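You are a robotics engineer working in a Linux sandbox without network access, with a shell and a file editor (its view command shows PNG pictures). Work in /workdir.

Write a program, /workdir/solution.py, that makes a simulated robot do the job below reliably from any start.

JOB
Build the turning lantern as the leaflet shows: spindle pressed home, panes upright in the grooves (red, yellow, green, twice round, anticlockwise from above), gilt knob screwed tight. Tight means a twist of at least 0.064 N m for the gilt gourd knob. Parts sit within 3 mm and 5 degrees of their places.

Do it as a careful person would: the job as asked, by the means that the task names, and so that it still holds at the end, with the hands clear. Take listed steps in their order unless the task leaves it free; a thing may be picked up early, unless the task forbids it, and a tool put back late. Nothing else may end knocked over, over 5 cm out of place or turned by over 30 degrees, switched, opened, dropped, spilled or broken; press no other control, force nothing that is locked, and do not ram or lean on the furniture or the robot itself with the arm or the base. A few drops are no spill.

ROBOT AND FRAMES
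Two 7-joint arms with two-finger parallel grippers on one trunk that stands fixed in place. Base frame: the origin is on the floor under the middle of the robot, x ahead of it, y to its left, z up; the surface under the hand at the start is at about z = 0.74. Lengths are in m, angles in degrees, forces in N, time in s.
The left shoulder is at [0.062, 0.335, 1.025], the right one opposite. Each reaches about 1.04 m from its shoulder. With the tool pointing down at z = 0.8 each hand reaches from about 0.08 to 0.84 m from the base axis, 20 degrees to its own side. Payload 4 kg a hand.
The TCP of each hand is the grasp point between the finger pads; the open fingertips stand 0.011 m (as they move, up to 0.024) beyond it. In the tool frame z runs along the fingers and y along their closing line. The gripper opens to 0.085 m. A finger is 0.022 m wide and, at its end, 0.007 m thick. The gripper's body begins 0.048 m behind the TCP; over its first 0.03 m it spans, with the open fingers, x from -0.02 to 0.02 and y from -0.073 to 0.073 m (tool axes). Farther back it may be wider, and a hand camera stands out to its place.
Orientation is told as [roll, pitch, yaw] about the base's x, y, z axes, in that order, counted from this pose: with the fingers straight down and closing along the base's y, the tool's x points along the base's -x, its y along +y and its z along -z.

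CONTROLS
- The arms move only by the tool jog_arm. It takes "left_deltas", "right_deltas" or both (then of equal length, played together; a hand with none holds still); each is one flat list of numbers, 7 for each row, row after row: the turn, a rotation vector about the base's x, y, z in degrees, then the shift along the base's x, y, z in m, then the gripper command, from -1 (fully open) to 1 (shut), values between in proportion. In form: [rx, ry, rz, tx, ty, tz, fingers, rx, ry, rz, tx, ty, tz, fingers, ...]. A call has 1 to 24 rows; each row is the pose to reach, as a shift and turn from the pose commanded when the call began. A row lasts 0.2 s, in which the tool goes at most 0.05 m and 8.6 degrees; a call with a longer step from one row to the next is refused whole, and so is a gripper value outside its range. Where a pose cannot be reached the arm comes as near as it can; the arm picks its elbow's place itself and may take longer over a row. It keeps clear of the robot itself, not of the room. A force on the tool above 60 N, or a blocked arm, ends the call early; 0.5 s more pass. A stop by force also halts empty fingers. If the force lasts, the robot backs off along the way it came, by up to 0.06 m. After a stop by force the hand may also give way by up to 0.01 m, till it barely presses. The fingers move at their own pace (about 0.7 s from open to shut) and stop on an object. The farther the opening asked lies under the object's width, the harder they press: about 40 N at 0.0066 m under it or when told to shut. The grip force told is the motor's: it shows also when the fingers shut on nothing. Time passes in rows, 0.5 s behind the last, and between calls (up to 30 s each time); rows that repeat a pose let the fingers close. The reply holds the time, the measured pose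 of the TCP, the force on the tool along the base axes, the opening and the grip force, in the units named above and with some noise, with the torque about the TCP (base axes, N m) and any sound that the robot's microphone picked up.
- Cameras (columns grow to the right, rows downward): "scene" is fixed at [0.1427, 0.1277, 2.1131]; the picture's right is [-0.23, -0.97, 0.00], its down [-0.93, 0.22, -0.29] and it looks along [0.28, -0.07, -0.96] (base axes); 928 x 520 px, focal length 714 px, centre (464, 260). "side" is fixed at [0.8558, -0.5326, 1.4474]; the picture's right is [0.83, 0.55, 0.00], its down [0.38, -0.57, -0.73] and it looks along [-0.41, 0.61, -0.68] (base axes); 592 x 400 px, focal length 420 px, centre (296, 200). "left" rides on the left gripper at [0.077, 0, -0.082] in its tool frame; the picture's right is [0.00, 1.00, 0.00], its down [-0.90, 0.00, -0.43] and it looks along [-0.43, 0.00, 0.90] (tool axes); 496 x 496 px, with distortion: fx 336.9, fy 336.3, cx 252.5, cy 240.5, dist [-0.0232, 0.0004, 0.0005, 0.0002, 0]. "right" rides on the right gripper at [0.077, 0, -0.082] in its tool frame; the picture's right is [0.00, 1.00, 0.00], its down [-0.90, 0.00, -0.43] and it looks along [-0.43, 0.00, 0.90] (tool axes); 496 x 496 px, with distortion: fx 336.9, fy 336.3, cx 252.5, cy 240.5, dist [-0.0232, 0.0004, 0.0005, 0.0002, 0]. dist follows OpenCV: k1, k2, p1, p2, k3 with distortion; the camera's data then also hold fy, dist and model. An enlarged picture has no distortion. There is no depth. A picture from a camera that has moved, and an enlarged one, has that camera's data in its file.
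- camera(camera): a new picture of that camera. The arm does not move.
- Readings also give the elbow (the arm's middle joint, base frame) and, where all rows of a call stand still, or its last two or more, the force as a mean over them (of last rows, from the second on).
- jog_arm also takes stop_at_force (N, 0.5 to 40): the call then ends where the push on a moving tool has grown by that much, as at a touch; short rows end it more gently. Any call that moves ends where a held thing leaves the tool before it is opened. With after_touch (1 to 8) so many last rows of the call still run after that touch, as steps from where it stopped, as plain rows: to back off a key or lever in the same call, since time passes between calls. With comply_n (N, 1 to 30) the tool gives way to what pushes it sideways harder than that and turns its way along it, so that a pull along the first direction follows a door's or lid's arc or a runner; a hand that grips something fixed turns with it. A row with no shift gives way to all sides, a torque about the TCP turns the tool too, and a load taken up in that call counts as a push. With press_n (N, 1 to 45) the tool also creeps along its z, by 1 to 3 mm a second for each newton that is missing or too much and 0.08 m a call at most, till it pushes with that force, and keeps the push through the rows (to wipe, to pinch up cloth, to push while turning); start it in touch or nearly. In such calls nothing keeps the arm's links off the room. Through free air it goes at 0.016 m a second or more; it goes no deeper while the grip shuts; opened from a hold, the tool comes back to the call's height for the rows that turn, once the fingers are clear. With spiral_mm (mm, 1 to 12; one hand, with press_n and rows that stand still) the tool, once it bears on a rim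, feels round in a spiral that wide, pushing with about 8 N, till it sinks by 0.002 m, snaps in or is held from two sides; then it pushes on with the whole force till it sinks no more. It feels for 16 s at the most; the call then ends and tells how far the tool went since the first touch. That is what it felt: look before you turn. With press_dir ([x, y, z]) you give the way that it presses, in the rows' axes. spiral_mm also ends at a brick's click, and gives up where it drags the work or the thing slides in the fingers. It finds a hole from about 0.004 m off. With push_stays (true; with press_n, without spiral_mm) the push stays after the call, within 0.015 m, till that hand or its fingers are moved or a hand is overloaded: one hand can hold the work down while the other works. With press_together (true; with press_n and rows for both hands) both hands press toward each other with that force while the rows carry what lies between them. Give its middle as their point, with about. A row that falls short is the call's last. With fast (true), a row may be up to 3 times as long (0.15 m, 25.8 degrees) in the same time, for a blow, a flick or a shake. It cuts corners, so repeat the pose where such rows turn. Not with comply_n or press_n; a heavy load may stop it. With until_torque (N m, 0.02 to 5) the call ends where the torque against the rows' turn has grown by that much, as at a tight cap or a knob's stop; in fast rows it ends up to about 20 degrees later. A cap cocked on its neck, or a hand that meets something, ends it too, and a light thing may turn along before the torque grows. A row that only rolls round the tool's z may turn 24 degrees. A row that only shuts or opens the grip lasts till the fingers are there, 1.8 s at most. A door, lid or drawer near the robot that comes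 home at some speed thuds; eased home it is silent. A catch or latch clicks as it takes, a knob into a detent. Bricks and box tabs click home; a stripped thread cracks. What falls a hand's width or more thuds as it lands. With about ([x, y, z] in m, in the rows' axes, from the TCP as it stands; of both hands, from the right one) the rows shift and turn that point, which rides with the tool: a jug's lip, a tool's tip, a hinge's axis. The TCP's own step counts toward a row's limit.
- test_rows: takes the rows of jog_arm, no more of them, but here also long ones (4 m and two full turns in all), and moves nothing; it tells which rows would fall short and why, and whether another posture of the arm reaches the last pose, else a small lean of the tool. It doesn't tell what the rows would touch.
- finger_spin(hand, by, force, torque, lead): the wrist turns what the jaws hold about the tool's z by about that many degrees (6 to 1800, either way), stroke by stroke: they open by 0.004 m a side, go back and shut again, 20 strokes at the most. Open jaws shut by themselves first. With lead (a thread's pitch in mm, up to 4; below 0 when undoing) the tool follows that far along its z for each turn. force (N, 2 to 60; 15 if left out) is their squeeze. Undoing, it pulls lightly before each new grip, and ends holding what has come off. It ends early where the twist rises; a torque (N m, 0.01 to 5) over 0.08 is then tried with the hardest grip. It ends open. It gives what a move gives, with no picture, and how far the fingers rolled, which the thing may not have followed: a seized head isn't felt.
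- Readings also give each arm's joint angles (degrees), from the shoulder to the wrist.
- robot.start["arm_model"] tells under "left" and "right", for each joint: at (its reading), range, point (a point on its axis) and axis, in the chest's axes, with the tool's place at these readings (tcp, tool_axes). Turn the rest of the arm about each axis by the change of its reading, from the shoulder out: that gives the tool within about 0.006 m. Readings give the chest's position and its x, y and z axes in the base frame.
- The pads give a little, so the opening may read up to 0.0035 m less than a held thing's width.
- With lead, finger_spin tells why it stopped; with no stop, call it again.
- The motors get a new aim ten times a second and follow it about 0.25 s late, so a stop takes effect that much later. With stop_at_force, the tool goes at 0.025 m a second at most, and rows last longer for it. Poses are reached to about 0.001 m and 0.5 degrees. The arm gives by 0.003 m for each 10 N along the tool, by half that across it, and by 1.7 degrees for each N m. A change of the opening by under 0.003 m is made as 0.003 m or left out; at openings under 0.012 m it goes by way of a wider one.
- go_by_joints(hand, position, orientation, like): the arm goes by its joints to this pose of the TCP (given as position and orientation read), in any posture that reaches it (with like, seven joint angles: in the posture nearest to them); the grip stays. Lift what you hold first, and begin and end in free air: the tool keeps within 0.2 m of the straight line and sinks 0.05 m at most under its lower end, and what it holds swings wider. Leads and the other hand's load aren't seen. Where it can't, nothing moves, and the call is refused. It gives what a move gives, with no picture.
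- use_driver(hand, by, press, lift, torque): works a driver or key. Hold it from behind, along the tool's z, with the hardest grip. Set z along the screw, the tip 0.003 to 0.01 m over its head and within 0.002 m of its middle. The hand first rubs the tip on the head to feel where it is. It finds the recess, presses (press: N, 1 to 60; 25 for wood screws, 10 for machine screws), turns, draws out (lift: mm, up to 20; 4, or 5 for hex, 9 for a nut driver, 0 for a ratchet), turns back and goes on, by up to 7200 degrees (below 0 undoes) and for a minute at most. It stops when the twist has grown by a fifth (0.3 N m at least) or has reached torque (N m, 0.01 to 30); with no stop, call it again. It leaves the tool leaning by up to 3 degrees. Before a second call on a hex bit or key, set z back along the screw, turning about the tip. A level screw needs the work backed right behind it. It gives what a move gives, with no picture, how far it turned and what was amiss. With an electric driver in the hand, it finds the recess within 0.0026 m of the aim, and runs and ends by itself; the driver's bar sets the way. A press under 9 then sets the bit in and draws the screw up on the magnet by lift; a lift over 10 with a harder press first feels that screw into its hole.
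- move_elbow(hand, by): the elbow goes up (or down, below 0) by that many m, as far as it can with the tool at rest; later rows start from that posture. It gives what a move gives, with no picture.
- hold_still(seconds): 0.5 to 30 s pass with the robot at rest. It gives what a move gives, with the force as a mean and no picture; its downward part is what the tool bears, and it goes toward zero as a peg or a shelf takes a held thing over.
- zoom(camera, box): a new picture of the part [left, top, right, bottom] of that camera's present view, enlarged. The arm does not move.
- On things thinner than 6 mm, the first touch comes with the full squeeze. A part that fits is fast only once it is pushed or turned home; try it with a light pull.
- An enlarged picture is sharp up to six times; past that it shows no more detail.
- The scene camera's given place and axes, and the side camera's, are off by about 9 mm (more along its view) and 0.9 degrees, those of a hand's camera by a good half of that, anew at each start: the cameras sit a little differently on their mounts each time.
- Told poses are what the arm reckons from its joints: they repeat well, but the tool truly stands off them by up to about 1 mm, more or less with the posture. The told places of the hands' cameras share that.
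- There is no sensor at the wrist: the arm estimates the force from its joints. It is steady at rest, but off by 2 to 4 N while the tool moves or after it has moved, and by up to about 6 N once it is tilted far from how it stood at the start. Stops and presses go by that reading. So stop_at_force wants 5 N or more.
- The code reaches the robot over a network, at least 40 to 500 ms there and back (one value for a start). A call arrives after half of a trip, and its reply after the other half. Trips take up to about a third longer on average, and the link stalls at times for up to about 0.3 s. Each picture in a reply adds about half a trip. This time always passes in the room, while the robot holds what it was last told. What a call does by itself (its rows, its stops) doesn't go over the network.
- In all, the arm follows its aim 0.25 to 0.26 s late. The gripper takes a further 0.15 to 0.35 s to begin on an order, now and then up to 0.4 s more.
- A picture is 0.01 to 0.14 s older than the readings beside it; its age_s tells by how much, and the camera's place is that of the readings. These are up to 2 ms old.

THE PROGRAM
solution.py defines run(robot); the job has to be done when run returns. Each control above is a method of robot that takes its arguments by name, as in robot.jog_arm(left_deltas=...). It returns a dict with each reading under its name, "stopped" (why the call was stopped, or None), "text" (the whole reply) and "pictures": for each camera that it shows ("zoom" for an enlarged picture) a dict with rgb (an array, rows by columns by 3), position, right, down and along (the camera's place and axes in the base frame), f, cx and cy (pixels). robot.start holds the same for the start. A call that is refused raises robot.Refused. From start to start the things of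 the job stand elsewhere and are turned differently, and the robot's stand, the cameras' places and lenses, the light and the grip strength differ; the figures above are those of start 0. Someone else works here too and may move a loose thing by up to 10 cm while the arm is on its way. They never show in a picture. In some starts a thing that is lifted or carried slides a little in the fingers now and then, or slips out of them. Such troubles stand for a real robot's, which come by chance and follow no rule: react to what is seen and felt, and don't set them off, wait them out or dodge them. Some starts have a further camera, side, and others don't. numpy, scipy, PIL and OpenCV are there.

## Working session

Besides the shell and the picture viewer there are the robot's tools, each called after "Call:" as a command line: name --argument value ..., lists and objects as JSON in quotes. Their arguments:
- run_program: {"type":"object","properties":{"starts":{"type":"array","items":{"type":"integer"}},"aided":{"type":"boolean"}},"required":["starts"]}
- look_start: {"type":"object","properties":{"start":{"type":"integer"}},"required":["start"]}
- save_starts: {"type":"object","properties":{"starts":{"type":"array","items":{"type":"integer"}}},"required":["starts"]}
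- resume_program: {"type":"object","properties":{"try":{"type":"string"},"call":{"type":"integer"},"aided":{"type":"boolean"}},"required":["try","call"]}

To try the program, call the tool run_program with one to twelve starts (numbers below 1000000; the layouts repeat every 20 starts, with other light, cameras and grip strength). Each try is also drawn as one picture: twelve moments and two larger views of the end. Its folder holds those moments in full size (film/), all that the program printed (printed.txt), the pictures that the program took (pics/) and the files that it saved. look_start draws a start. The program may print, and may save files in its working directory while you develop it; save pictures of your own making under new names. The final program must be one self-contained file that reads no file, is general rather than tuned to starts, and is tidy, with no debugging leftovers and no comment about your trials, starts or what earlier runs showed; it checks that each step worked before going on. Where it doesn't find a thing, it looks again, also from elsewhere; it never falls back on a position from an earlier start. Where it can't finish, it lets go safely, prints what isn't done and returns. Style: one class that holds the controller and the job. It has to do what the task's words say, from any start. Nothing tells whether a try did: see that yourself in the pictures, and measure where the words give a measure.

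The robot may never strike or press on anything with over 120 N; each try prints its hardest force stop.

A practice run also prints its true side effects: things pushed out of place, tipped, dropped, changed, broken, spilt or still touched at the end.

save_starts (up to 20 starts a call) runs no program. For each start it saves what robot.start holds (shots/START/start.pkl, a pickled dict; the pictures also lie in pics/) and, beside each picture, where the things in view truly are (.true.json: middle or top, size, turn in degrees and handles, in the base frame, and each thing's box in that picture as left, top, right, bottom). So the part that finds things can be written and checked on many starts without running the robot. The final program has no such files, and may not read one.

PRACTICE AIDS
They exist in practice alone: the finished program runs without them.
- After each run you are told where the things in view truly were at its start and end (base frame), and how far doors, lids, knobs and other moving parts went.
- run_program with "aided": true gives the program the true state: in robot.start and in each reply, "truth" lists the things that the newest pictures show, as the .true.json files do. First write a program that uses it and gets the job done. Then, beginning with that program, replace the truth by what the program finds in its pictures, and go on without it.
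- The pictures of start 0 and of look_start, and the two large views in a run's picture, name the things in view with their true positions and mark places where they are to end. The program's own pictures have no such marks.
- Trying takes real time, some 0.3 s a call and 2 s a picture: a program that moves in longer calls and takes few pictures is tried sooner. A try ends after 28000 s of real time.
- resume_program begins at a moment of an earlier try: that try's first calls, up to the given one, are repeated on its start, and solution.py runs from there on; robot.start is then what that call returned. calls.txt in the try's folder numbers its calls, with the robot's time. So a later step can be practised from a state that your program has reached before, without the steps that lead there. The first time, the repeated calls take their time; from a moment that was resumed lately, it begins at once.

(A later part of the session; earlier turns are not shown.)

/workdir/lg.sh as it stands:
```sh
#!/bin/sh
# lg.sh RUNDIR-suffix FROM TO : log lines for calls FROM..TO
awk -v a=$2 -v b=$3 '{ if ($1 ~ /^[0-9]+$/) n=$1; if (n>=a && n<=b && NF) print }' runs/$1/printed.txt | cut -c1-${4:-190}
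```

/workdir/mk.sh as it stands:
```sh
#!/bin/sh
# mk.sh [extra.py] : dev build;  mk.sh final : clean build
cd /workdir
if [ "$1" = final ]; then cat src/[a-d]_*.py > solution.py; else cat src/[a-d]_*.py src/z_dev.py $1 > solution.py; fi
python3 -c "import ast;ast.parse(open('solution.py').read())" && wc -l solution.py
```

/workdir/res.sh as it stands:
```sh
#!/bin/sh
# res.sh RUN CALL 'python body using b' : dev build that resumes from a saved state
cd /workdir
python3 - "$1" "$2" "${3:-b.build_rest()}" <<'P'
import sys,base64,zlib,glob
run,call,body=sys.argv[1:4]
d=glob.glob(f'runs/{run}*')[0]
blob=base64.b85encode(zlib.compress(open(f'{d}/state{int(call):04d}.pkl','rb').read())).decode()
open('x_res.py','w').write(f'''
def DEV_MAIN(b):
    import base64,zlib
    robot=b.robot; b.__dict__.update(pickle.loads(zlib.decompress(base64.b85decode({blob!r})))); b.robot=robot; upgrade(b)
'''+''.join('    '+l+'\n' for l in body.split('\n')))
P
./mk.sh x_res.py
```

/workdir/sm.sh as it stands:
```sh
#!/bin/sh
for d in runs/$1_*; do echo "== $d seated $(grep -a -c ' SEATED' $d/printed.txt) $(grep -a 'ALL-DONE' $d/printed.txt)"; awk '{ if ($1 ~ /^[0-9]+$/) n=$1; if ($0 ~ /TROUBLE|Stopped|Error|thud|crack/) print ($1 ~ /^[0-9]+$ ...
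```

```bash
cd /workdir && ls runs/043_start84/state*.pkl | tr '\n' ' '; ls runs/043_start78/state*.pkl | tr '\n' ' '; grep -a -E 'INSTALL|TROUBLE|FALLEN|RESCUE' runs/043_start78/printed.txt | head -40; ./res.sh 043_start84 178 'b.limit=900; b.drops=[(0,30,60,0,0)]
part=[p for p in b.things if p.fallen][0]
try:
    b.rescue(part)
except TROUBLES as e: b.log("TROUBLE",e)
b.complete("post")'
```

```text
runs/043_start84/state0032.pkl runs/043_start84/state0047.pkl runs/043_start84/state0063.pkl runs/043_start84/state0079.pkl runs/043_start84/state0097.pkl runs/043_start84/state0113.pkl runs/043_start84/state0129.pkl runs/043_start84/state0144.pkl runs/043_start84/state0159.pkl runs/043_start84/state0167.pkl runs/043_start84/state0178.pkl runs/043_start84/state0194.pkl runs/043_start84/state0208.pkl runs/043_start84/state0238.pkl runs/043_start84/state0254.pkl runs/043_start84/state0279.pkl runs/043_start84/state0309.pkl runs/043_start84/state0326.pkl runs/043_start78/state0032.pkl runs/043_start78/state0047.pkl runs/043_start78/state0063.pkl runs/043_start78/state0079.pkl runs/043_start78/state0108.pkl runs/043_start78/state0124.pkl runs/043_start78/state0140.pkl runs/043_start78/state0156.pkl runs/043_start78/state0171.pkl runs/043_start78/state0187.pkl runs/043_start78/state0203.pkl runs/043_start78/state0218.pkl runs/043_start78/state0238.pkl runs/043_start78/state0256.pkl runs/043_start78/state0273.pkl runs/043_start78/state0290.pkl runs/043_start78/state0307.pkl runs/043_start78/state0325.pkl   32   90.2 INSTALL tea light
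  47  124.6 INSTALL tea light
  63  154.9 INSTALL tea light
  79  185.5 INSTALL spindle
 108  250.1 INSTALL wheel
 124  283.3 INSTALL post
 140  318.9 INSTALL post
 156  352.9 INSTALL post
 171  387.6 INSTALL post
 187  422.8 INSTALL post
 203  459.2 INSTALL post
 218  493.0 INSTALL pane
 238  536.0 INSTALL pane
 256  574.8 INSTALL pane
 273  610.7 INSTALL pane
 290  647.5 INSTALL pane
 307  683.5 INSTALL pane
 325  721.9 INSTALL roof
    s.log('INSTALL',kind); s.save(); return super().install(kind)
2207 solution.py
```

```bash
cd /workdir && ./res.sh 043_start84 178 'b.limit=900; b.drops=[None,(60,30,170,0,0)]
part=[p for p in b.things if p.fallen][0]
try:
    b.rescue(part)
except TROUBLES as e: b.log("TROUBLE",e)
b.complete("post")'
```

```text
2207 solution.py
```

Call:
resume_program --try "043_start84" --call 178

```text
start 84: the program ran to its end; ended at 620 s after 93 calls; force stops 0; side effects: none; picture: runs/045_start84/film.png
truly, at the start (base frame, m): lantern base middle [0.504, 0.05, 0.758], turned 124.0 degrees; battery tea light middle [0.273, -0.008, 0.757], turned -91.0 degrees; battery tea light middle [0.33, 0.108, 0.757], turned -104.0 degrees; battery tea light middle [0.328, 0.023, 0.757], turned 101.0 degrees; paper carp wheel middle [0.375, -0.148, 0.768], turned -90.0 degrees; grooved lantern post middle [0.562, 0.401, 0.818], turned -104.0 degrees; grooved lantern post middle [0.549, 0.347, 0.818], turned -104.0 degrees; grooved lantern post middle [0.536, 0.294, 0.818], turned -104.0 degrees; grooved lantern post middle [0.621, 0.386, 0.818], turned -104.0 degrees; grooved lantern post middle [0.607, 0.333, 0.818], turned -104.0 degrees; grooved lantern post middle [0.594, 0.279, 0.818], turned -104.0 degrees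; red lantern pane middle [0.473, -0.192, 0.798], turned -76.0 degrees; yellow lantern pane middle [0.496, -0.285, 0.798], turned -76.0 degrees; green lantern pane middle [0.526, -0.179, 0.798], turned -76.0 degrees; red lantern pane middle [0.55, -0.272, 0.798], turned -76.0 degrees; yellow lantern pane middle [0.58, -0.166, 0.798], turned -76.0 degrees
truly, at the end (base frame, m): lantern base middle [0.504, 0.05, 0.758], turned 124.0 degrees; battery tea light middle [0.532, 0.037, 0.772], turned -105.0 degrees; battery tea light middle [0.502, 0.081, 0.772], turned -56.0 degrees; battery tea light middle [0.48, 0.034, 0.772], turned 106.0 degrees; paper carp wheel middle [0.504, 0.051, 0.829], turned -101.0 degrees; grooved lantern post middle [0.545, -0.01, 0.828], turned -56.0 degrees; grooved lantern post middle [0.432, 0.045, 0.828], turned -176.0 degrees; grooved lantern post middle [0.473, -0.015, 0.828], turned -116.0 degrees; grooved lantern post middle [0.577, 0.056, 0.828], turned 4.0 degrees; grooved lantern post middle [0.536, 0.116, 0.828], turned 64.0 degrees; grooved lantern post middle [0.463, 0.11, 0.828], turned 124.0 degrees; red lantern pane middle [0.473, -0.192, 0.798], turned -76.0 degrees; yellow lantern pane middle [0.496, -0.285, 0.798], turned -76.0 degrees; green lantern pane middle [0.526, -0.179, 0.798], turned -76.0 degrees; red lantern pane middle [0.55, -0.272, 0.798], turned -76.0 degrees; yellow lantern pane middle [0.58, -0.166, 0.798], turned -76.0 degrees
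```

```bash
cd /workdir && ./lg.sh 045_start84 178 300 170 | grep -v -E 'bead|^ *[0-9]+ +[0-9.]+ +fit#[0-9]+ post HELD' | head -120; ./sm.sh 045
```

```text
 178  373.6 RESCUE 2.37 left w22.1  [-19.4 -4.8 50.0|165.0 90.0 0.0] lean 0
 179  381.5   jog l 22  [503.9 216.5 951.1|0.4 -0.1 -166.7] w35.3 g0 F [0.9, -1.0, -0.3] j3 -27 j7 -39 
 180  383.4   jog l 6  [504.0 215.9 793.0|0.0 0.3 -166.7] w35.3 g0 F [-0.1, 0.9, -1.5] j3 -21 j7 -47 
 181  383.4   fit#95 post [455.2 204.1 745.5|-90.7 75.5 -77.4] step [-0.2, -0.3, 0.2, -0.1, 0.1, 0.5] sup 0.83 t0.5
 182  385.3   jog l 2  [503.6 216.2 786.9|-0.5 -0.4 -166.7] w35.3 g0 F [0.1, 1.1, 0.2] j3 -20 j7 -47 
 183  387.1   jog l 6 {'stop_at_force': 9} [504.2 215.7 765.2|-0.5 -0.5 -166.7] w35.3 g0 F [1.4, 0.8, 0.8] j3 -19 j7 -47 
 184  388.8   jog l 2  [504.2 215.9 765.7|-0.5 -0.5 -166.7] w16.7 g35 F [2.0, 1.3, 1.3] j3 -19 j7 -47 
 185  390.5   jog l 5  [504.1 215.1 789.1|-0.5 -0.5 -166.7] w16.7 g34 F [1.2, -0.5, -0.9] j3 -20 j7 -46 
 187  404.9   jog l 18  [348.9 158.3 887.2|43.4 49.5 119.5] w16.7 g35 F [2.5, -0.2, -1.2] [-55, 81, -80, 115, 22, 52, 54] 
 188  410.0   jog r 22  [430.5 -71.1 1081.0|-26.8 19.4 -116.7] w30.1 g0 F [0.4, 0.6, -1.1] [-15, 30, -49, 79, -11, 80, 40] 
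 189  412.0   jog r 7  [424.1 3.9 1076.8|-13.4 38.2 -81.5] w30.1 g0 F [-0.1, 0.4, -1.5] [-13, 38, -59, 78, -8, 73, 67] 
 191  418.1   jog r 6  [382.8 79.7 973.4|-13.7 38.1 -81.5] w30.1 g0 F [0.3, 1.2, -1.8] [-2, 44, -55, 90, -6, 52, 66] 
 193  421.8   jog r 11 {'stop_at_force': 9} [367.6 104.6 938.9|-14.0 37.7 -81.7] w30.1 g0 F [-0.1, 1.5, -2.2] [2, 46, -53, 92, -5, 46, 64] 
 194  423.3   jog r 2  [367.7 104.8 939.4|-14.3 37.8 -82.3] w14.9 g28 F [1.4, 0.2, -1.2] [2, 46, -53, 93, -5, 46, 64] 
 195  424.8   jog l 2  [348.9 158.3 887.2|43.3 49.5 119.4] w33.2 g0 F [2.8, -1.1, -2.5] [-55, 81, -80, 115, 22, 52, 54] 
 196  426.6   jog l 6  [381.6 241.0 934.6|43.3 49.5 119.5] w33.2 g0 F [2.5, -1.2, -1.9] [-62, 79, -85, 103, 17, 70, 57] 
 196  426.6 INSTALL post
 197  431.7   jog l 22  [450.4 380.5 1080.5|0.1 -7.5 -110.4] w84.9 g0 F [-1.5, 0.4, -0.8] j3 -43 j7 -68 
 198  433.4   jog l 5  [459.8 399.8 1100.0|0.2 -0.3 -90.1] w84.9 g0 F [0.5, 0.0, -1.0] j3 -37 j7 -89 
 199  437.5   jog r 17  [463.1 110.2 948.7|0.0 0.0 -145.7] w14.9 g29 F [0.2, 0.7, -1.4] j3 -12 j7 -18 
 200  440.9   jog r 14 {'stop_at_force': 7} [463.6 109.8 916.9|0.0 -0.1 -145.7] w14.9 g28 F [0.8, 1.1, 0.0] j3 -12 j7 -18 
 201  440.9   fit#119 base [503.9 50.4 740.0|0.0 0.0 94.0] step [0.6, 0.4, -0.0, -0.0, -0.0, -0.3] sup 0.77 t0.5
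 203  444.0   jog r 2  [463.5 112.1 908.5|-0.2 -0.6 -146.2] w14.9 g29 F [0.2, 0.8, -0.6] j3 -12 j7 -19 
 204  447.7   jog r 15 {'stop_at_force': 7} [463.9 111.0 882.3|-0.1 -0.6 -146.2] w14.9 g28 F [0.7, 0.1, 1.8] j3 -11 j7 -19 
 205  449.1   jog r 2  [463.9 111.0 882.3|-0.1 -0.7 -146.2] w26.4 g0 F [1.0, 0.2, 0.4] j3 -11 j7 -19 
 206  450.4   jog r 2  [464.7 111.1 927.5|-0.2 -0.6 -146.2] w26.4 g0 F [-0.4, 0.6, 0.5] j3 -12 j7 -18 
 207  450.4   fit#122 post [461.6 112.8 756.2|-0.1 -0.2 123.7] step [0.3, 0.2, 0.2, -0.1, -0.2, -0.1] sup 0.84 t0.7
 207  450.4 SEATED post 0
 207  450.4 INSTALL post
 208  456.7   jog r 22  [459.9 -399.8 1099.6|0.4 0.2 90.1] w85.3 g0 F [0.1, 1.4, -0.1] j3 20 j7 -75 
 209  457.7   jog r 2  [460.0 -399.8 1100.5|-0.3 0.0 90.2] w85.3 g0 F [-0.4, 1.4, -0.2] j3 20 j7 -75 
 210  462.6   jog l 21  [607.3 332.5 926.4|-0.3 0.3 166.0] w30.1 g0 F [0.7, 0.4, 0.6] j3 -53 j7 -12 
 211  462.6   fit#123 post [606.7 330.5 746.0|-0.0 0.0 -104.1] step [0.2, -0.2, 0.0, -0.0, 0.0, -0.1] sup 0.86 t0.6
 212  464.6   jog l 2  [607.3 332.3 921.6|0.2 -0.3 166.0] w30.1 g0 F [0.5, 1.3, 0.3] j3 -53 j7 -12 
 213  467.4   jog l 11 {'stop_at_force': 9} [607.8 333.5 871.7|-0.1 0.0 165.7] w30.1 g0 F [0.5, -0.5, 1.5] j3 -50 j7 -14 
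 214  469.1   jog l 2  [607.3 332.4 871.9|-0.1 0.0 165.7] w14.9 g28 F [1.7, -0.1, 1.4] j3 -50 j7 -14 
 215  470.8   jog l 5  [607.6 332.5 896.4|-0.1 0.0 165.7] w14.9 g28 F [2.2, -0.2, -0.4] j3 -52 j7 -13 
 215  470.8 DEV DROP post 60 30 170 0 0
 216  473.1   jog l 8  [667.3 362.7 1066.2|-0.1 0.0 165.6] w14.9 g28 F [-0.5, -1.0, 0.8] j3 -50 j7 3 
 217  474.9   jog l 6  [667.8 362.6 1115.6|-0.1 0.0 165.7] w42.5 g0 F [1.0, 1.4, 0.1] j3 -46 j7 10 
 217  474.9      {'heard': 'thud'}
 217  474.9 TROUBLE the post slipped out of the fingers @ lose < follow < move < lift < fetch < install < install
 217  474.9 INSTALL post
 218  477.0   jog l 5  [607.1 337.9 1010.8|-0.2 0.1 -179.6] w85.3 g0 F [1.1, -0.1, -0.2] j3 -53 j7 -22 
 219  477.0   fit#124 post rack [577.3 337.9 740.0|0.0 0.0 -14.0] step [-0.3, 0.0, 0.0, 0.0, 0.0, 0.0] sup 0.82 t0.5
 219  477.0   fit#125 post rack [577.3 337.9 740.0|0.0 0.0 -14.0] step [-5.4, 0.2, 0.0, 0.0, 0.0, -4.0] sup 0.82 t0.4
 219  477.0   fit#126 post [606.5 330.2 746.0|-0.3 0.7 -104.1] step [0.5, 0.2, 0.0, -0.3, 0.7, -0.1] sup 0.06 t0.2
 220  483.4   jog l 19  [640.9 402.7 990.0|0.3 -0.2 -57.5] w85.3 g0 F [0.8, 0.5, -0.1] j3 -24 j7 -124 
 222  487.1   jog l 12  [730.2 431.8 989.4|-0.1 0.0 -129.8] w85.3 g0 F [0.0, -0.2, -0.6] j3 -30 j7 -44 
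 224  491.2   jog l 14  [737.0 367.6 990.1|0.2 0.2 140.6] w85.3 g0 F [0.2, 1.0, 0.0] j3 -32 j7 39 
 226  495.0   jog l 12  [699.5 369.8 990.2|-0.3 -0.1 67.2] w85.3 g0 F [0.7, 0.5, 0.0] j3 -45 j7 102 
share 0.93
 228  495.0 COVER [719.5 428.5 751.9|90.1 -41.6 -18.1]
 228  495.0   fit#127 post [740.5 500.6 743.4|85.1 -52.4 -11.3] step [-2.2, -4.3, -2.8, 0.0, 4.2, 11.0] sup 0.58 t0.8
 228  495.0   fit#128 post [741.0 498.7 747.2|87.2 -55.6 -13.3] step [-1.9, -2.4, -1.1, 1.5, 2.6, -15.9] sup 0.56 t0.6
 228  495.0   fit#129 post [735.6 501.3 747.8|-83.6 -55.4 160.1] step [1.1, 2.9, -2.0, 4.6, 2.1, 22.9] sup 0.50 t0.6
 228  495.0   fit#130 post [735.8 501.4 751.5|-87.4 -42.2 162.9] step [4.0, 1.4, -2.0, 3.3, -0.5, 6.3] sup 0.57 t0.6
 228  495.0   fit#131 post [734.9 497.2 750.7|-88.2 -36.5 163.4] step [3.5, 0.5, 2.2, 2.5, -1.5, -18.0] sup 0.59 t0.6
 228  495.0   fit#132 post [737.8 497.2 745.6|-89.7 -3.4 164.2] step [2.1, 5.6, 1.4, 0.2, -2.3, -15.0] sup 0.54 t0.6
 228  495.0   fit#133 post [734.5 500.0 743.6|-82.8 53.6 170.8] step [5.0, -0.6, -0.5, 0.7, -5.2, 12.3] sup 0.50 t0.8
 228  495.0   fit#134 post [739.4 500.5 744.3|-74.8 84.8 178.9] step [5.9, 0.8, -2.2, -1.5, -1.8, 13.4] sup 0.56 t0.6
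 228  495.0   fit#135 post [740.8 500.3 745.6|86.9 64.3 -18.9] step [4.5, -0.4, -2.5, -2.4, -0.7, 14.1] sup 0.53 t0.6
 228  495.0   fit#136 post [740.5 500.2 740.0|84.5 55.4 -20.5] step [6.2, -4.9, -2.4, -3.6, -1.2, -7.0] sup 0.54 t0.7
 228  495.0   fit#137 post [743.1 494.5 751.6|95.4 35.4 -12.7] step [6.4, -4.1, 2.1, 2.9, 4.0, -17.1] sup 0.50 t0.6
 228  495.0   fit#138 post [741.0 500.4 750.7|89.8 -29.5 -15.7] step [0.7, -1.1, -2.6, 0.6, 2.2, 17.9] sup 0.68 t0.6
 228  495.0   fit#139 post [695.4 359.1 743.5|86.2 56.0 161.0] step [7.0, -1.4, -1.0, -3.0, -0.1, -14.5] sup 0.52 t0.7
 228  495.0   fit#140 post [699.0 359.2 747.6|91.2 -1.8 164.0] step [1.9, -5.5, 0.2, 1.1, 2.2, 13.3] sup 0.56 t0.6
 228  495.0   fit#141 post [695.3 360.9 750.0|91.5 -32.9 163.3] step [3.4, -4.8, 0.7, 2.1, 1.4, 14.5] sup 0.60 t0.6
 228  495.0   fit#142 post [695.5 357.9 753.8|90.2 -42.3 164.0] step [3.8, -1.7, -2.1, 1.8, 1.4, -6.2] sup 0.61 t0.6
 228  495.0   fit#143 post [700.3 356.4 750.5|-88.5 -79.4 -17.3] step [-1.2, 1.0, -2.1, 2.3, 0.2, 22.2] sup 0.57 t0.5
 228  495.0   fit#144 post [700.8 356.1 752.6|-90.4 -59.5 -15.4] step [1.0, 1.5, -2.2, 1.9, -1.2, 12.1] sup 0.69 t0.5
 228  495.0   fit#145 post [700.4 356.2 751.8|-90.1 -36.3 -15.7] step [0.9, 1.0, -2.2, 1.3, -1.8, 5.3] sup 0.72 t0.6
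 228  495.0   fit#146 post [700.1 356.4 751.0|-89.9 -29.6 -15.9] step [1.0, 0.9, -2.1, 0.8, -2.1, -18.0] sup 0.80 t0.6
 228  495.0   fit#147 post [700.2 356.3 752.3|-95.3 38.6 -20.6] step [4.5, 3.6, -2.3, -4.1, 1.4, 20.2] sup 0.51 t0.6
 228  495.0   fit#148 post [699.5 356.7 747.5|-86.8 64.8 -13.3] step [2.6, 1.1, -2.0, -0.9, -2.1, 16.5] sup 0.58 t0.7
 228  495.0   fit#149 post [700.3 356.1 751.5|-92.0 68.7 -17.5] step [1.4, -0.8, -2.3, -2.6, 0.1, -9.7] sup 0.59 t0.5
 228  495.0   fit#150 post [699.1 357.9 746.6|100.1 87.1 174.5] step [5.8, -1.3, -1.0, -2.3, 1.0, -15.5] sup 0.58 t0.6
 228  495.0 FALLEN True post None [720.1 426.0 751.7|-90.1 -36.3 -15.7]
 228  495.0 RESCUE 2.47 left w17.4  [5.4 -14.8 68.0|120.0 -90.0 0.0] lean 6
 228  495.0 RESCUE 2.47 left w17.4  [5.4 -14.8 68.0|120.0 -90.0 0.0] lean 6
 229  516.6   jog l 7  [711.3 423.9 800.9|-6.3 0.2 74.1] w30.7 g0 F [0.6, 0.5, 1.2] j3 -43 j7 93 
 230  516.6   fit#151 post [700.6 356.1 750.8|-90.0 -35.5 -15.8] step [-0.4, 0.9, -0.1, 0.1, 0.0, 0.7] sup 0.69 t0.3
 231  518.3   jog l 2  [712.0 423.3 794.1|-5.5 0.1 74.1] w30.7 g0 F [0.6, 1.4, -0.4] j3 -43 j7 93 
 232  520.4   jog l 7 {'stop_at_force': 9} [715.5 422.5 766.0|-5.5 0.1 74.1] w30.7 g0 F [1.4, -0.2, 0.9] j3 -43 j7 92 
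 233  521.8   jog l 2  [715.6 422.5 766.3|-5.5 0.1 74.1] w16.4 g30 F [1.7, -0.4, 1.2] j3 -43 j7 92 
 234  523.5   jog l 5  [715.4 422.5 790.1|-5.5 0.1 74.1] w16.4 g30 F [1.3, -0.1, -1.1] j3 -44 j7 92 
 236  537.7   jog l 22  [504.9 292.2 947.0|34.9 -17.4 -172.1] w16.4 g30 F [1.2, 0.9, -0.3] [-38, 43, -36, 85, -12, 74, -3] 
 237  541.4   jog l 15  [368.2 205.5 915.5|-31.8 -57.9 -71.8] w16.4 g31 F [1.8, 1.4, -2.4] [-36, 45, -24, 112, -36, 70, -51] 
 238  546.5   jog r 22  [402.0 72.0 1109.7|-27.5 17.3 -131.8] w30.1 g0 F [1.1, -0.9, -1.3] [20, 23, -18, 76, -25, 73, 22] 
 240  553.0   jog r 6  [379.7 139.9 996.2|-27.1 17.3 -132.1] w30.1 g0 F [-0.2, 0.0, -1.5] [28, 30, -19, 86, -24, 53, 21] 
 242  556.6   jog r 11 {'stop_at_force': 9} [372.4 163.5 957.9|-27.6 17.1 -132.3] w30.1 g0 F [-0.9, 0.6, -0.8] [31, 34, -19, 88, -24, 47, 21] 
 243  558.8   jog r 2  [372.3 163.3 958.1|-27.6 17.1 -132.1] w14.9 g24 F [-1.6, 1.0, -0.7] [31, 34, -19, 88, -24, 47, 22] 
 244  560.3   jog l 2  [368.4 205.6 915.5|-31.8 -57.9 -72.0] w31.9 g0 F [2.7, -0.2, -2.4] [-36, 45, -24, 112, -36, 70, -51] 
 245  562.2   jog l 6  [396.6 290.7 961.3|-31.7 -57.8 -72.1] w31.9 g0 F [3.4, -1.2, -2.9] [-41, 43, -21, 98, -31, 87, -55] 
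 246  565.1   jog l 11  [460.5 400.1 1100.1|0.4 -0.1 -89.8] w85.3 g0 F [1.5, 0.4, -0.3] j3 -14 j7 -83 
 247  570.2   jog r 22  [535.9 115.9 947.8|-0.4 -0.2 154.2] w14.9 g24 F [0.6, 1.4, -0.1] j3 10 j7 -65 
 248  573.7   jog r 14 {'stop_at_force': 7} [535.8 115.7 917.7|-0.1 0.1 154.2] w14.9 g24 F [-0.5, 1.7, -0.2] j3 10 j7 -65 
 249  573.7   fit#175 base [503.7 50.7 740.0|0.0 0.0 94.1] step [0.3, 0.2, 0.0, 0.0, 0.0, 0.1] sup 0.77 t0.5
 251  576.8   jog r 2  [536.1 116.7 909.3|0.4 -0.3 153.7] w14.9 g24 F [0.9, 1.3, -0.4] j3 10 j7 -65 
 252  580.4   jog r 15 {'stop_at_force': 7} [536.5 117.1 882.6|0.4 -0.3 153.7] w14.9 g24 F [0.5, 1.9, 2.3] j3 9 j7 -65 
 253  581.7   jog r 2  [536.5 117.4 881.6|0.4 -0.3 153.7] w26.4 g0 F [0.5, 0.9, -0.7] j3 9 j7 -65 
 254  582.9   jog r 2  [537.5 117.6 927.5|0.2 -0.2 153.7] w26.4 g0 F [0.7, 1.9, -1.2] j3 10 j7 -65 
 255  582.9   fit#178 post [536.6 118.5 755.8|-0.1 0.0 63.8] step [0.3, 0.0, -0.2, -0.1, 0.0, -0.0] sup 0.83 t0.6
 255  582.9 SEATED post 5
 255  582.9 INSTALL post
 256  588.7   jog r 20  [459.3 -400.4 1099.4|0.0 -0.1 90.1] w85.3 g0 F [0.3, 0.5, -1.6] j3 32 j7 -72 
 257  593.6   jog l 21  [619.7 385.8 926.4|-0.2 -0.2 166.1] w30.1 g0 F [-0.5, 1.7, -0.6] j3 -33 j7 3 
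 258  593.6   fit#179 post [619.6 383.9 746.0|-0.1 -0.0 -104.0] step [0.2, -0.1, 0.0, -0.1, -0.0, -0.1] sup 0.87 t0.5
 259  595.4   jog l 2  [619.8 386.0 921.2|-0.1 0.3 165.6] w30.1 g0 F [0.9, 0.9, -0.2] j3 -33 j7 3 
 260  598.3   jog l 11 {'stop_at_force': 9} [620.6 385.6 871.8|-0.2 -0.2 166.1] w30.1 g0 F [0.8, 1.8, 0.8] j3 -31 j7 1 
 261  600.4   jog l 2  [620.7 385.6 872.0|-0.2 -0.2 166.1] w14.9 g24 F [1.0, 1.8, 0.8] j3 -31 j7 1 
 262  602.1   jog l 5  [620.4 386.0 896.4|-0.2 -0.2 166.1] w14.9 g24 F [0.8, 1.8, -1.5] j3 -32 j7 2 
 263  607.2   jog l 22  [576.4 55.6 948.4|0.1 0.1 -85.9] w14.9 g24 F [0.9, -0.6, 0.5] j3 -9 j7 -126 
 264  610.7   jog l 14 {'stop_at_force': 7} [576.7 56.3 916.7|0.1 0.2 -85.9] w14.9 g24 F [0.6, -0.5, -0.3] j3 -8 j7 -126 
 265  610.7   fit#180 base [504.1 50.3 740.0|0.0 0.0 94.3] step [-0.4, -0.4, -0.0, 0.0, -0.0, 0.2] sup 0.79 t0.5
 267  613.8   jog l 2  [577.1 56.0 907.5|0.1 0.1 -85.9] w14.9 g24 F [0.0, -0.2, 1.1] j3 -8 j7 -126 
 268  617.5   jog l 15 {'stop_at_force': 7} [576.1 56.1 880.3|0.0 0.2 -85.9] w14.9 g24 F [0.9, -1.6, 0.1] j3 -8 j7 -126 
 269  619.0   jog l 2  [576.2 56.2 881.0|0.0 0.2 -85.9] w26.4 g0 F [0.4, -0.4, -0.1] j3 -8 j7 -126 
 270  620.0   jog l 2  [575.7 56.2 926.4|0.1 0.2 -85.9] w26.4 g0 F [1.4, 0.8, -0.5] j3 -7 j7 -125 
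 271  620.0   fit#183 post [579.4 55.8 755.9|0.1 -0.1 4.2] step [0.4, -0.1, -0.1, 0.1, -0.1, -0.0] sup 0.84 t0.6
== runs/045_start84 seated 3 
 217  474.9      {'heard': 'thud'}
 217  474.9 TROUBLE the post slipped out of the fingers @ lose < follow < move < lift < fetch < install < install
```

```bash
cd /workdir && ./res.sh 043_start78 218 'b.limit=900; b.drops=[(0,0,2,0,0),None,(-60,90,120,0,0),None,(0,3,15,3,0)]
b.complete("pane")'
```

```text
2203 solution.py
```

Call:
resume_program --try "043_start78" --call 218

```text
start 78: the program ran to its end; ended at 1137 s after 304 calls; force stops 0; side effects: none; picture: runs/046_start78/film.png
truly, at the start (base frame, m): lantern base middle [0.508, -0.088, 0.758], turned 151.0 degrees; battery tea light middle [0.292, -0.096, 0.757], turned 95.0 degrees; battery tea light middle [0.303, 0.003, 0.757], turned 66.0 degrees; battery tea light middle [0.373, 0.081, 0.757], turned -18.0 degrees; paper carp wheel middle [0.37, -0.311, 0.768], turned 88.0 degrees; grooved lantern post middle [0.533, 0.309, 0.818], turned -95.0 degrees; grooved lantern post middle [0.528, 0.255, 0.818], turned -95.0 degrees; grooved lantern post middle [0.523, 0.2, 0.818], turned -95.0 degrees; grooved lantern post middle [0.593, 0.304, 0.818], turned -95.0 degrees; grooved lantern post middle [0.588, 0.249, 0.818], turned -95.0 degrees; grooved lantern post middle [0.583, 0.194, 0.818], turned -95.0 degrees; red lantern pane middle [0.491, -0.282, 0.798], turned -93.0 degrees; yellow lantern pane middle [0.486, -0.377, 0.798], turned -93.0 degrees; green lantern pane middle [0.546, -0.285, 0.798], turned -93.0 degrees; red lantern pane middle [0.541, -0.381, 0.798], turned -93.0 degrees; yellow lantern pane middle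 [0.601, -0.288, 0.798], turned -93.0 degrees
truly, at the end (base frame, m): lantern base middle [0.501, -0.081, 0.758], turned 152.0 degrees; battery tea light middle [0.486, -0.056, 0.772], turned 66.0 degrees; battery tea light middle [0.532, -0.081, 0.772], turned 38.0 degrees; battery tea light middle [0.488, -0.107, 0.772], turned -1.0 degrees; paper carp wheel middle [0.501, -0.081, 0.829], turned 90.0 degrees; grooved lantern post middle [0.503, -0.154, 0.828], turned -88.0 degrees; grooved lantern post middle [0.437, -0.046, 0.828], turned 152.0 degrees; grooved lantern post middle [0.439, -0.119, 0.828], turned -148.0 degrees; grooved lantern post middle [0.564, -0.043, 0.828], turned 32.0 degrees; grooved lantern post middle [0.565, -0.116, 0.828], turned -28.0 degrees; grooved lantern post middle [0.499, -0.008, 0.828], turned 92.0 degrees; red lantern pane middle [0.47, -0.138, 0.83], turned -29.0 degrees; yellow lantern pane middle [0.536, -0.136, 0.83], turned -148.0 degrees; green lantern pane middle [0.436, -0.084, 0.83], turned 92.0 degrees; red lantern pane middle [0.533, -0.025, 0.83], turned -29.0 degrees; yellow lantern pane middle [0.467, -0.026, 0.83], turned 32.0 degrees
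```

```bash
cd /workdir && ./lg.sh 046_start78 218 600 150 | grep -a -E 'INSTALL|TROUBLE|FALLEN|RESCUE|DROP|SEATED|heard|STOP' | head -70
```

```text
 218  493.0 INSTALL pane
 227  513.9 DEV DROP pane 0 0 2 0 0
 229  517.4 TROUBLE the pane slipped out of the fingers @ lose < follow < move < lift < fetch < install < install
 230  518.7 INSTALL pane
 241  536.9 FALLEN True pane red [487.8 -280.5 798.1|-4.0 -0.3 87.0]
 241  536.9 RESCUE 2.99 right w3.0 usual [0.0 0.0 106.0|0.0 0.0 180.0] lean 4
 241  536.9 RESCUE 2.99 right w3.0 usual [0.0 0.0 106.0|0.0 0.0 180.0] lean 4
 258  578.4 SEATED pane 3
 258  578.4 INSTALL pane
 275  616.0 SEATED pane 4
 275  616.0 INSTALL pane
 282  632.9 DEV DROP pane -60 90 120 0 0
 284  637.2      {'heard': 'thud'}
 284  637.2 TROUBLE the pane slipped out of the fingers @ lose < follow < move < lift < fetch < install < install
 284  637.2 INSTALL pane
 295  655.4 FALLEN True pane green [479.4 -261.3 795.9|119.9 89.7 24.2]
 295  655.4 RESCUE 2.43 right w3.0  [-34.0 0.0 54.0|-0.0 -90.0 0.0] lean 0
 295  655.4 RESCUE 2.43 right w3.0  [-34.0 0.0 54.0|-0.0 -90.0 0.0] lean 0
 325  731.4 SEATED pane 2
 325  731.4 INSTALL pane
 344  775.9 SEATED pane 0
 344  775.9 INSTALL pane
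 350  790.5 DEV DROP pane 0 3 15 3 0
 352  794.0 TROUBLE the pane slipped out of the fingers @ lose < follow < move < lift < fetch < install < install
 353  795.2 INSTALL pane
 364  813.2 FALLEN True pane yellow [653.3 -287.8 752.8|-73.4 1.8 84.5]
 364  813.2 RESCUE 0.54 right w63.6  [-0.0 -12.0 54.0|90.0 90.0 0.0] lean 17
 364  813.2 RESCUE 0.54 right w63.6  [-0.0 -12.0 54.0|90.0 90.0 0.0] lean 17
 391  887.9   jog l 20 {'stop_at_force': 10} [468.3 -26.1 977.9|-0.5 1.3 -149.0] w2.7 g35 F [0.6, -0.8, 0.0] j3 0 j7 -72 STOP  row 4 (left hand): the 
 400  904.2   jog l 19 {'stop_at_force': 10} [468.3 -25.6 977.9|0.1 1.8 -148.6] w2.7 g35 F [0.7, -1.1, 0.1] j3 0 j7 -73 STOP  row 4 (left hand): the f
 409  920.6   jog l 20 {'stop_at_force': 10} [468.1 -27.0 976.9|-0.1 2.8 -148.5] w2.7 g36 F [0.6, -1.0, 0.8] j3 1 j7 -74 STOP  row 4 (left hand): the 
 418  936.8   jog l 19 {'stop_at_force': 10} [467.6 -26.7 975.4|-0.3 5.1 -148.6] w2.7 g36 F [1.7, -0.7, -0.2] j3 2 j7 -75 STOP  row 4 (left hand): the
 419  938.3 TROUBLE the pane does not go in @ insert < install < install
 419  938.3 INSTALL pane
 427  953.5   jog l 19 {'stop_at_force': 10} [467.9 -26.7 975.8|-0.1 5.0 -149.0] w2.7 g35 F [0.0, -0.1, -0.7] j3 2 j7 -75 STOP  row 4 (left hand): the
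 436  970.2   jog l 20 {'stop_at_force': 10} [468.0 -26.9 975.9|-0.2 5.1 -148.9] w2.7 g36 F [-1.1, -0.6, -0.6] j3 2 j7 -75 STOP  row 4 (left hand): th
 445  986.7   jog l 20 {'stop_at_force': 10} [466.4 -26.6 975.5|-0.2 5.3 -148.6] w2.7 g36 F [0.6, -1.1, -0.3] j3 2 j7 -75 STOP  row 4 (left hand): the
 454 1003.5   jog l 19 {'stop_at_force': 10} [466.2 -27.6 978.5|-0.4 5.8 -148.7] w2.7 g36 F [0.6, -1.4, -0.5] j3 3 j7 -76 STOP  row 3 (left hand): the
 455 1005.0 TROUBLE the pane does not go in @ insert < install < install
 456 1006.2 INSTALL pane
 464 1020.8   jog l 20 {'stop_at_force': 10} [468.1 -27.8 979.2|-0.2 4.7 -147.5] w2.7 g36 F [1.0, -0.5, -1.1] j3 3 j7 -76 STOP  row 3 (left hand): the
 473 1037.5   jog l 19 {'stop_at_force': 10} [467.6 -27.7 978.9|-0.3 4.7 -147.5] w2.7 g36 F [0.1, -0.9, -0.7] j3 3 j7 -76 STOP  row 3 (left hand): the
 482 1054.4   jog l 19 {'stop_at_force': 10} [468.3 -26.6 979.4|-0.1 4.1 -147.5] w2.7 g35 F [1.2, -0.3, -0.2] j3 3 j7 -75 STOP  row 3 (left hand): the
 491 1071.0   jog l 20 {'stop_at_force': 10} [467.7 -27.0 979.4|0.0 3.4 -148.4] w2.7 g35 F [0.3, 0.7, -0.6] j3 3 j7 -74 STOP  row 3 (left hand): the f
 492 1072.5 TROUBLE the pane does not go in @ insert < install < install
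 493 1073.8 INSTALL pane
 504 1095.6 SEATED pane 1
 504 1095.6 INSTALL pane
 522 1136.3 SEATED pane 5
```

View /workdir/runs/046_start78/film.png

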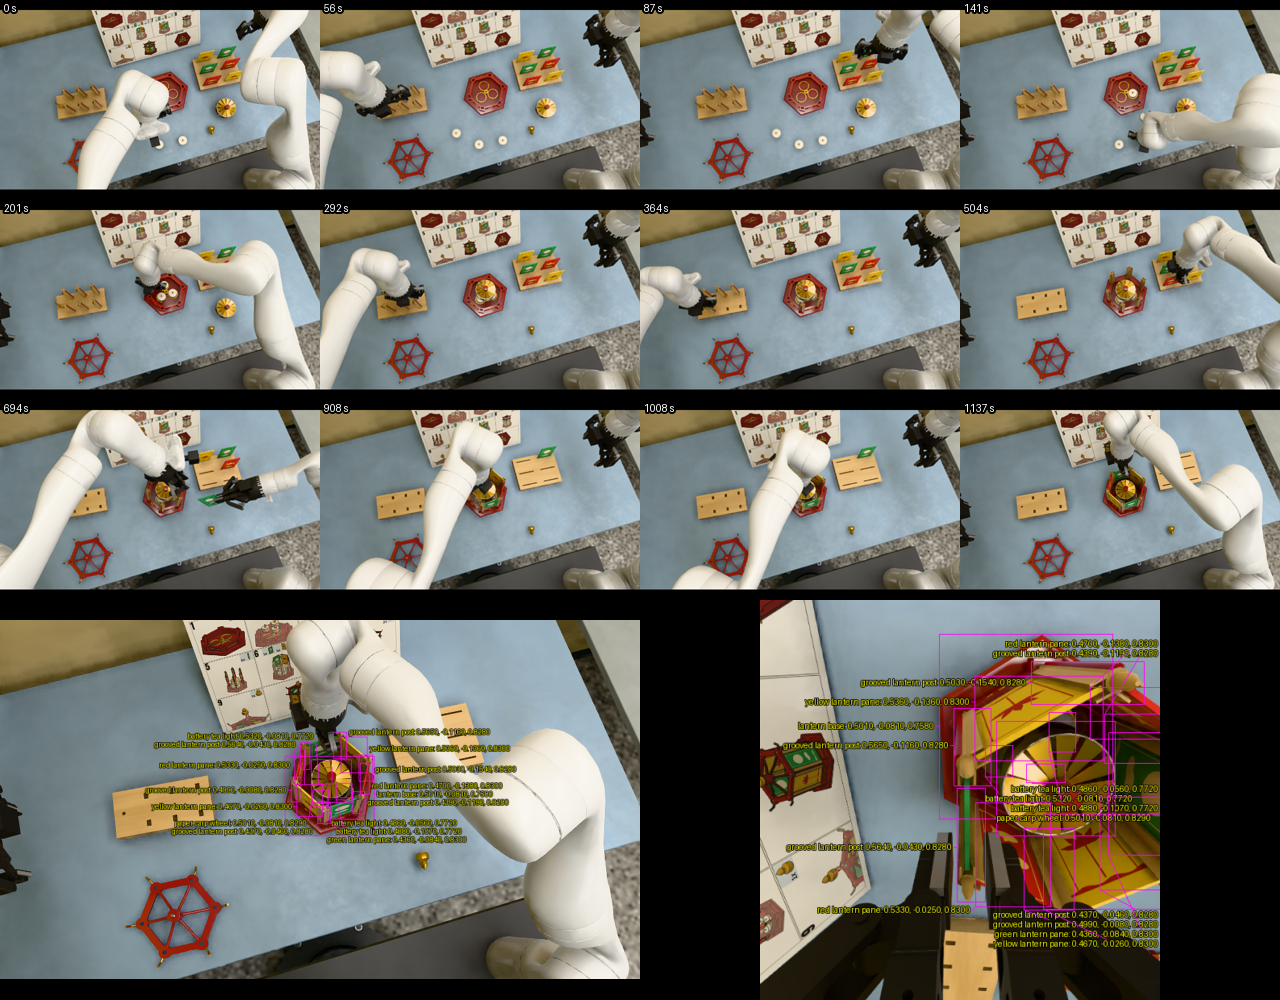

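```bash
cd /workdir && ./lg.sh 046_start78 364 412 175 | grep -v -E '^(band|bead|share)' | head -90
```

```text
 364  813.2 COVER [662.8 -286.3 745.1|-87.0 1.3 95.6]
 364  813.2   fit#142 pane [704.8 -293.3 737.4|-73.4 1.8 84.5] step [-0.7, -7.2, 10.0, 13.9, 11.1, -1.4] sup 0.51 t1.3
 364  813.2   fit#143 pane [598.9 -286.3 753.7|-100.8 -10.0 -92.7] step [3.0, 2.0, -11.3, -8.6, 9.2, -7.6] sup 0.47 t0.5
 364  813.2 FALLEN True pane yellow [653.3 -287.8 752.8|-73.4 1.8 84.5]
 364  813.2 RESCUE 0.54 right w63.6  [-0.0 -12.0 54.0|90.0 90.0 0.0] lean 17
 364  813.2 RESCUE 0.54 right w63.6  [-0.0 -12.0 54.0|90.0 90.0 0.0] lean 17
 365  821.5   jog r 10  [664.8 -287.9 790.7|-2.0 16.8 -6.1] w75.3 g0 F [-0.5, -0.8, 2.3] [-9, 78, -61, 35, 53, 100, 153] 
 366  821.5   fit#144 pane [705.3 -293.7 738.1|-72.7 1.9 83.9] step [0.1, -1.5, -0.3, 0.7, 0.6, -0.0] sup 0.54 t0.3
 367  823.6   jog r 2  [664.0 -287.4 786.8|-2.0 17.2 -6.6] w75.3 g0 F [0.8, -0.1, 0.8] [-9, 79, -60, 35, 53, 100, 153] 
 368  825.6   jog r 6 {'stop_at_force': 9} [657.4 -287.8 763.3|-1.9 17.2 -6.6] w75.3 g0 F [-0.5, -1.0, 3.3] [-11, 80, -62, 39, 55, 97, 150] 
 369  827.8   jog r 2  [657.3 -287.8 763.4|-2.0 17.2 -6.6] w63.2 g20 F [-0.5, -0.9, 3.6] [-11, 80, -62, 39, 55, 97, 150] 
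 370  829.6   jog r 5  [657.2 -287.7 788.2|-2.0 17.2 -6.6] w63.2 g20 F [-0.3, -1.2, 1.0] [-10, 78, -62, 38, 54, 99, 151] 
 371  829.6   fit#145 pane HELD [49.0 0.0 4.5|-100.2 -0.2 89.6] step [-2.8, 0.4, 7.1, 0.1, -10.2, -0.4] sup 0.54 t0.5
 372  842.1   jog r 21  [354.9 -84.7 935.0|-11.2 36.1 -91.3] w63.2 g19 F [0.4, 1.0, 3.0] [-8, 23, -24, 117, -38, 50, 106] 
 373  846.6   jog l 18  [353.3 130.6 1035.6|-63.6 8.9 4.9] w22.2 g0 F [-0.7, -1.6, -2.5] [3, 17, 22, 129, -65, 83, -132] 
 374  846.6   fit#146 pane HELD [47.2 -1.4 12.2|-102.9 -1.5 89.9] step [-0.5, -1.0, 5.4, 1.3, -2.8, 0.3] sup 0.60 t0.7
 375  849.9   jog l 6  [352.0 8.2 976.7|-66.3 8.1 4.3] w22.2 g0 F [-0.8, -1.3, -2.0] [16, 27, 12, 135, -90, 71, -119] 
 376  849.9   fit#147 pane HELD [-3.9 -6.5 -150.3|-1.7 1.4 0.5] step [-1.5, -2.1, 0.3, -1.7, 1.6, 0.7] sup 0.39 t0.5
 377  853.8   jog l 10 {'stop_at_force': 9} [352.1 -33.7 962.0|-68.1 8.9 3.4] w22.2 g0 F [-0.7, -1.3, -0.9] [21, 32, 8, 134, -98, 70, -115] 
 378  855.7   jog l 2  [351.6 -30.3 955.8|-66.1 9.0 3.7] w3.1 g36 F [-1.9, 2.8, -6.3] [21, 32, 9, 134, -98, 68, -117] 
 379  858.3   jog r 2  [358.0 -88.1 942.9|-10.8 36.1 -91.0] w79.2 g0 F [1.3, 0.6, 1.0] [-8, 22, -23, 117, -38, 52, 105] 
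 380  860.4   jog r 6  [372.2 -143.4 1014.4|-11.2 36.2 -91.3] w79.2 g0 F [2.2, -0.8, -2.7] [-16, 16, -20, 108, -33, 70, 103] 
 381  865.6   jog r 22  [449.6 -368.9 1089.1|-0.4 -4.5 111.8] w85.0 g0 F [0.5, 0.2, 2.0] j3 8 j7 -56 
 382  867.5   jog r 5  [460.1 -399.9 1100.2|0.2 0.0 89.9] w85.0 g0 F [-1.0, 1.0, 3.7] j3 12 j7 -77 
 383  872.8   jog l 22  [448.9 -27.1 1052.3|6.1 -10.2 -121.4] w2.7 g35 F [0.0, -1.1, -1.0] [39, 25, 3, 75, -11, 74, -93] 
 384  875.2   jog l 8  [467.9 -25.1 1020.7|0.2 0.0 -148.4] w2.7 g36 F [0.5, -0.5, 0.0] j3 0 j7 -72 
 385  876.9   jog l 4 {'stop_at_force': 7} [468.7 -25.3 1015.6|0.1 0.0 -148.4] w2.7 g36 F [0.3, -0.1, 0.3] j3 0 j7 -72 
 386  876.9   fit#148 base [501.8 -81.1 740.0|0.0 0.0 1.7] step [-0.6, -0.5, 0.0, 0.0, 0.0, 0.2] sup 0.84 t0.5
 387  876.9   fit#149 post [435.7 -45.4 756.0|-0.0 0.4 153.5] step [0.1, 0.0, -0.0, -0.2, 0.6, 2.3] sup 0.76 t0.5
 387  876.9   fit#150 post [499.8 -5.9 756.0|-0.2 0.2 91.7] step [0.2, 0.1, -0.0, 0.1, 0.1, -0.1] sup 0.71 t0.3
 388  876.9   fit#151 pane HELD [2.9 0.1 -105.7|0.4 -1.3 0.4] step [0.8, -0.6, 0.3, 0.4, -1.3, 0.5] sup 0.60 t0.7
 388  876.9   fit#152 pane HELD [2.3 0.0 -103.0|0.4 -1.5 0.4] step [-0.5, -0.7, 15.9, 0.4, -1.5, 0.4] sup 0.61 t0.4
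 389  882.4   jog l 3  [467.8 -25.8 999.2|-0.6 1.4 -149.0] w2.7 g36 F [1.4, -0.3, -0.3] j3 0 j7 -73 
 390  886.0   jog l 14 {'stop_at_force': 6} [467.9 -25.8 986.0|-0.6 1.4 -148.9] w2.7 g36 F [1.2, -0.6, -0.6] j3 0 j7 -73 
 391  887.9   jog l 20 {'stop_at_force': 10} [468.3 -26.1 977.9|-0.5 1.3 -149.0] w2.7 g35 F [0.6, -0.8, 0.0] j3 0 j7 -72 STOP  row 4 (left hand): the force on the tool changed
 392  889.4   jog l 3  [468.1 -26.0 1003.1|-0.6 1.3 -149.0] w2.7 g36 F [0.4, -0.5, -1.6] j3 0 j7 -72 
 393  891.6   jog l 7  [469.0 -25.9 1022.8|-0.5 1.3 -149.0] w2.7 g36 F [0.0, 0.1, -0.5] j3 0 j7 -72 
 394  893.2   jog l 4 {'stop_at_force': 7} [468.3 -26.0 1015.3|-0.5 1.3 -148.5] w2.7 g36 F [0.0, 0.3, 0.7] j3 0 j7 -73 
 395  893.2   fit#153 base [501.6 -81.4 740.0|0.0 0.0 1.7] step [-0.2, -0.4, 0.0, 0.0, -0.0, 0.0] sup 0.85 t0.6
 396  893.2   fit#154 post [435.5 -45.9 756.0|-0.0 0.3 151.5] step [-0.1, 0.1, -0.0, 0.0, -0.0, -2.0] sup 0.80 t0.5
 396  893.2   fit#155 post [499.5 -6.2 756.0|-0.1 0.2 91.6] step [0.1, 0.1, -0.0, 0.0, 0.0, -0.1] sup 0.69 t0.3
 397  893.2   fit#156 pane HELD [3.8 -0.1 -105.9|0.3 -1.9 0.3] step [-0.1, -0.0, -0.2, -0.1, -0.6, -0.1] sup 0.56 t0.6
 397  893.2   fit#157 pane HELD [3.8 -0.1 -106.0|0.3 -2.0 0.3] step [-0.3, -0.0, 13.2, -0.1, -0.6, -0.1] sup 0.56 t0.5
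 398  898.8   jog l 3  [466.9 -26.6 999.6|0.0 1.9 -149.0] w2.7 g35 F [0.0, 0.0, 0.0] j3 0 j7 -73 
 399  902.4   jog l 14 {'stop_at_force': 6} [467.2 -25.2 985.2|-0.1 1.8 -148.9] w2.7 g36 F [0.4, -0.6, 0.8] j3 0 j7 -73 
 400  904.2   jog l 19 {'stop_at_force': 10} [468.3 -25.6 977.9|0.1 1.8 -148.6] w2.7 g35 F [0.7, -1.1, 0.1] j3 0 j7 -73 STOP  row 4 (left hand): the force on the tool changed 
 401  905.6   jog l 3  [467.5 -25.5 1004.1|-0.2 2.1 -148.6] w2.7 g36 F [-0.1, -0.4, -0.8] j3 1 j7 -73 
 402  907.9   jog l 7  [468.6 -26.6 1022.6|-0.4 1.9 -148.6] w2.7 g36 F [0.9, 0.2, -0.6] j3 1 j7 -73 
 403  909.6   jog l 4 {'stop_at_force': 7} [467.7 -26.1 1014.9|-0.5 1.8 -148.6] w2.7 g36 F [0.5, -0.3, -0.9] j3 1 j7 -73 
 404  909.6   fit#158 base [501.7 -81.0 740.0|0.0 0.0 1.8] step [0.1, 0.5, -0.0, 0.0, 0.0, 0.1] sup 0.81 t0.5
 405  909.6   fit#159 post [435.5 -45.7 756.0|0.1 0.2 151.2] step [-0.1, 0.1, -0.0, 0.1, -0.1, -0.4] sup 0.82 t0.5
 405  909.6   fit#160 post [499.4 -5.8 756.0|-0.0 0.1 91.6] step [-0.0, 0.0, -0.0, 0.1, -0.0, -0.1] sup 0.72 t0.3
 406  909.6   fit#161 pane HELD [4.9 -0.0 -105.9|0.3 -2.6 0.4] step [0.0, 0.0, -0.0, -0.0, -0.7, 0.1] sup 0.56 t0.5
 406  909.6   fit#162 pane HELD [5.0 -0.0 -105.9|0.3 -2.7 0.4] step [-0.3, 0.0, 13.5, -0.0, -0.8, 0.1] sup 0.57 t0.4
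 407  915.1   jog l 3  [467.1 -26.3 999.7|-0.2 2.7 -149.1] w2.7 g36 F [1.0, 0.1, -0.4] j3 1 j7 -73 
 408  918.8   jog l 14 {'stop_at_force': 6} [468.2 -25.5 985.8|-0.2 2.7 -149.1] w2.7 g36 F [0.8, -0.1, 0.1] j3 1 j7 -73 
 409  920.6   jog l 20 {'stop_at_force': 10} [468.1 -27.0 976.9|-0.1 2.8 -148.5] w2.7 g36 F [0.6, -1.0, 0.8] j3 1 j7 -74 STOP  row 4 (left hand): the force on the tool changed
 410  922.0   jog l 3  [467.9 -26.3 1003.7|-0.1 2.8 -148.5] w2.7 g36 F [0.8, -0.9, -1.2] j3 1 j7 -74 
 411  924.3   jog l 7  [468.0 -25.5 1022.6|-0.4 2.5 -149.1] w2.7 g35 F [0.3, -1.0, -1.6] j3 1 j7 -73 
 412  925.9   jog l 4 {'stop_at_force': 7} [467.8 -26.3 1015.6|-0.4 2.5 -148.6] w2.7 g36 F [0.8, -1.0, -1.1] j3 1 j7 -73 
```

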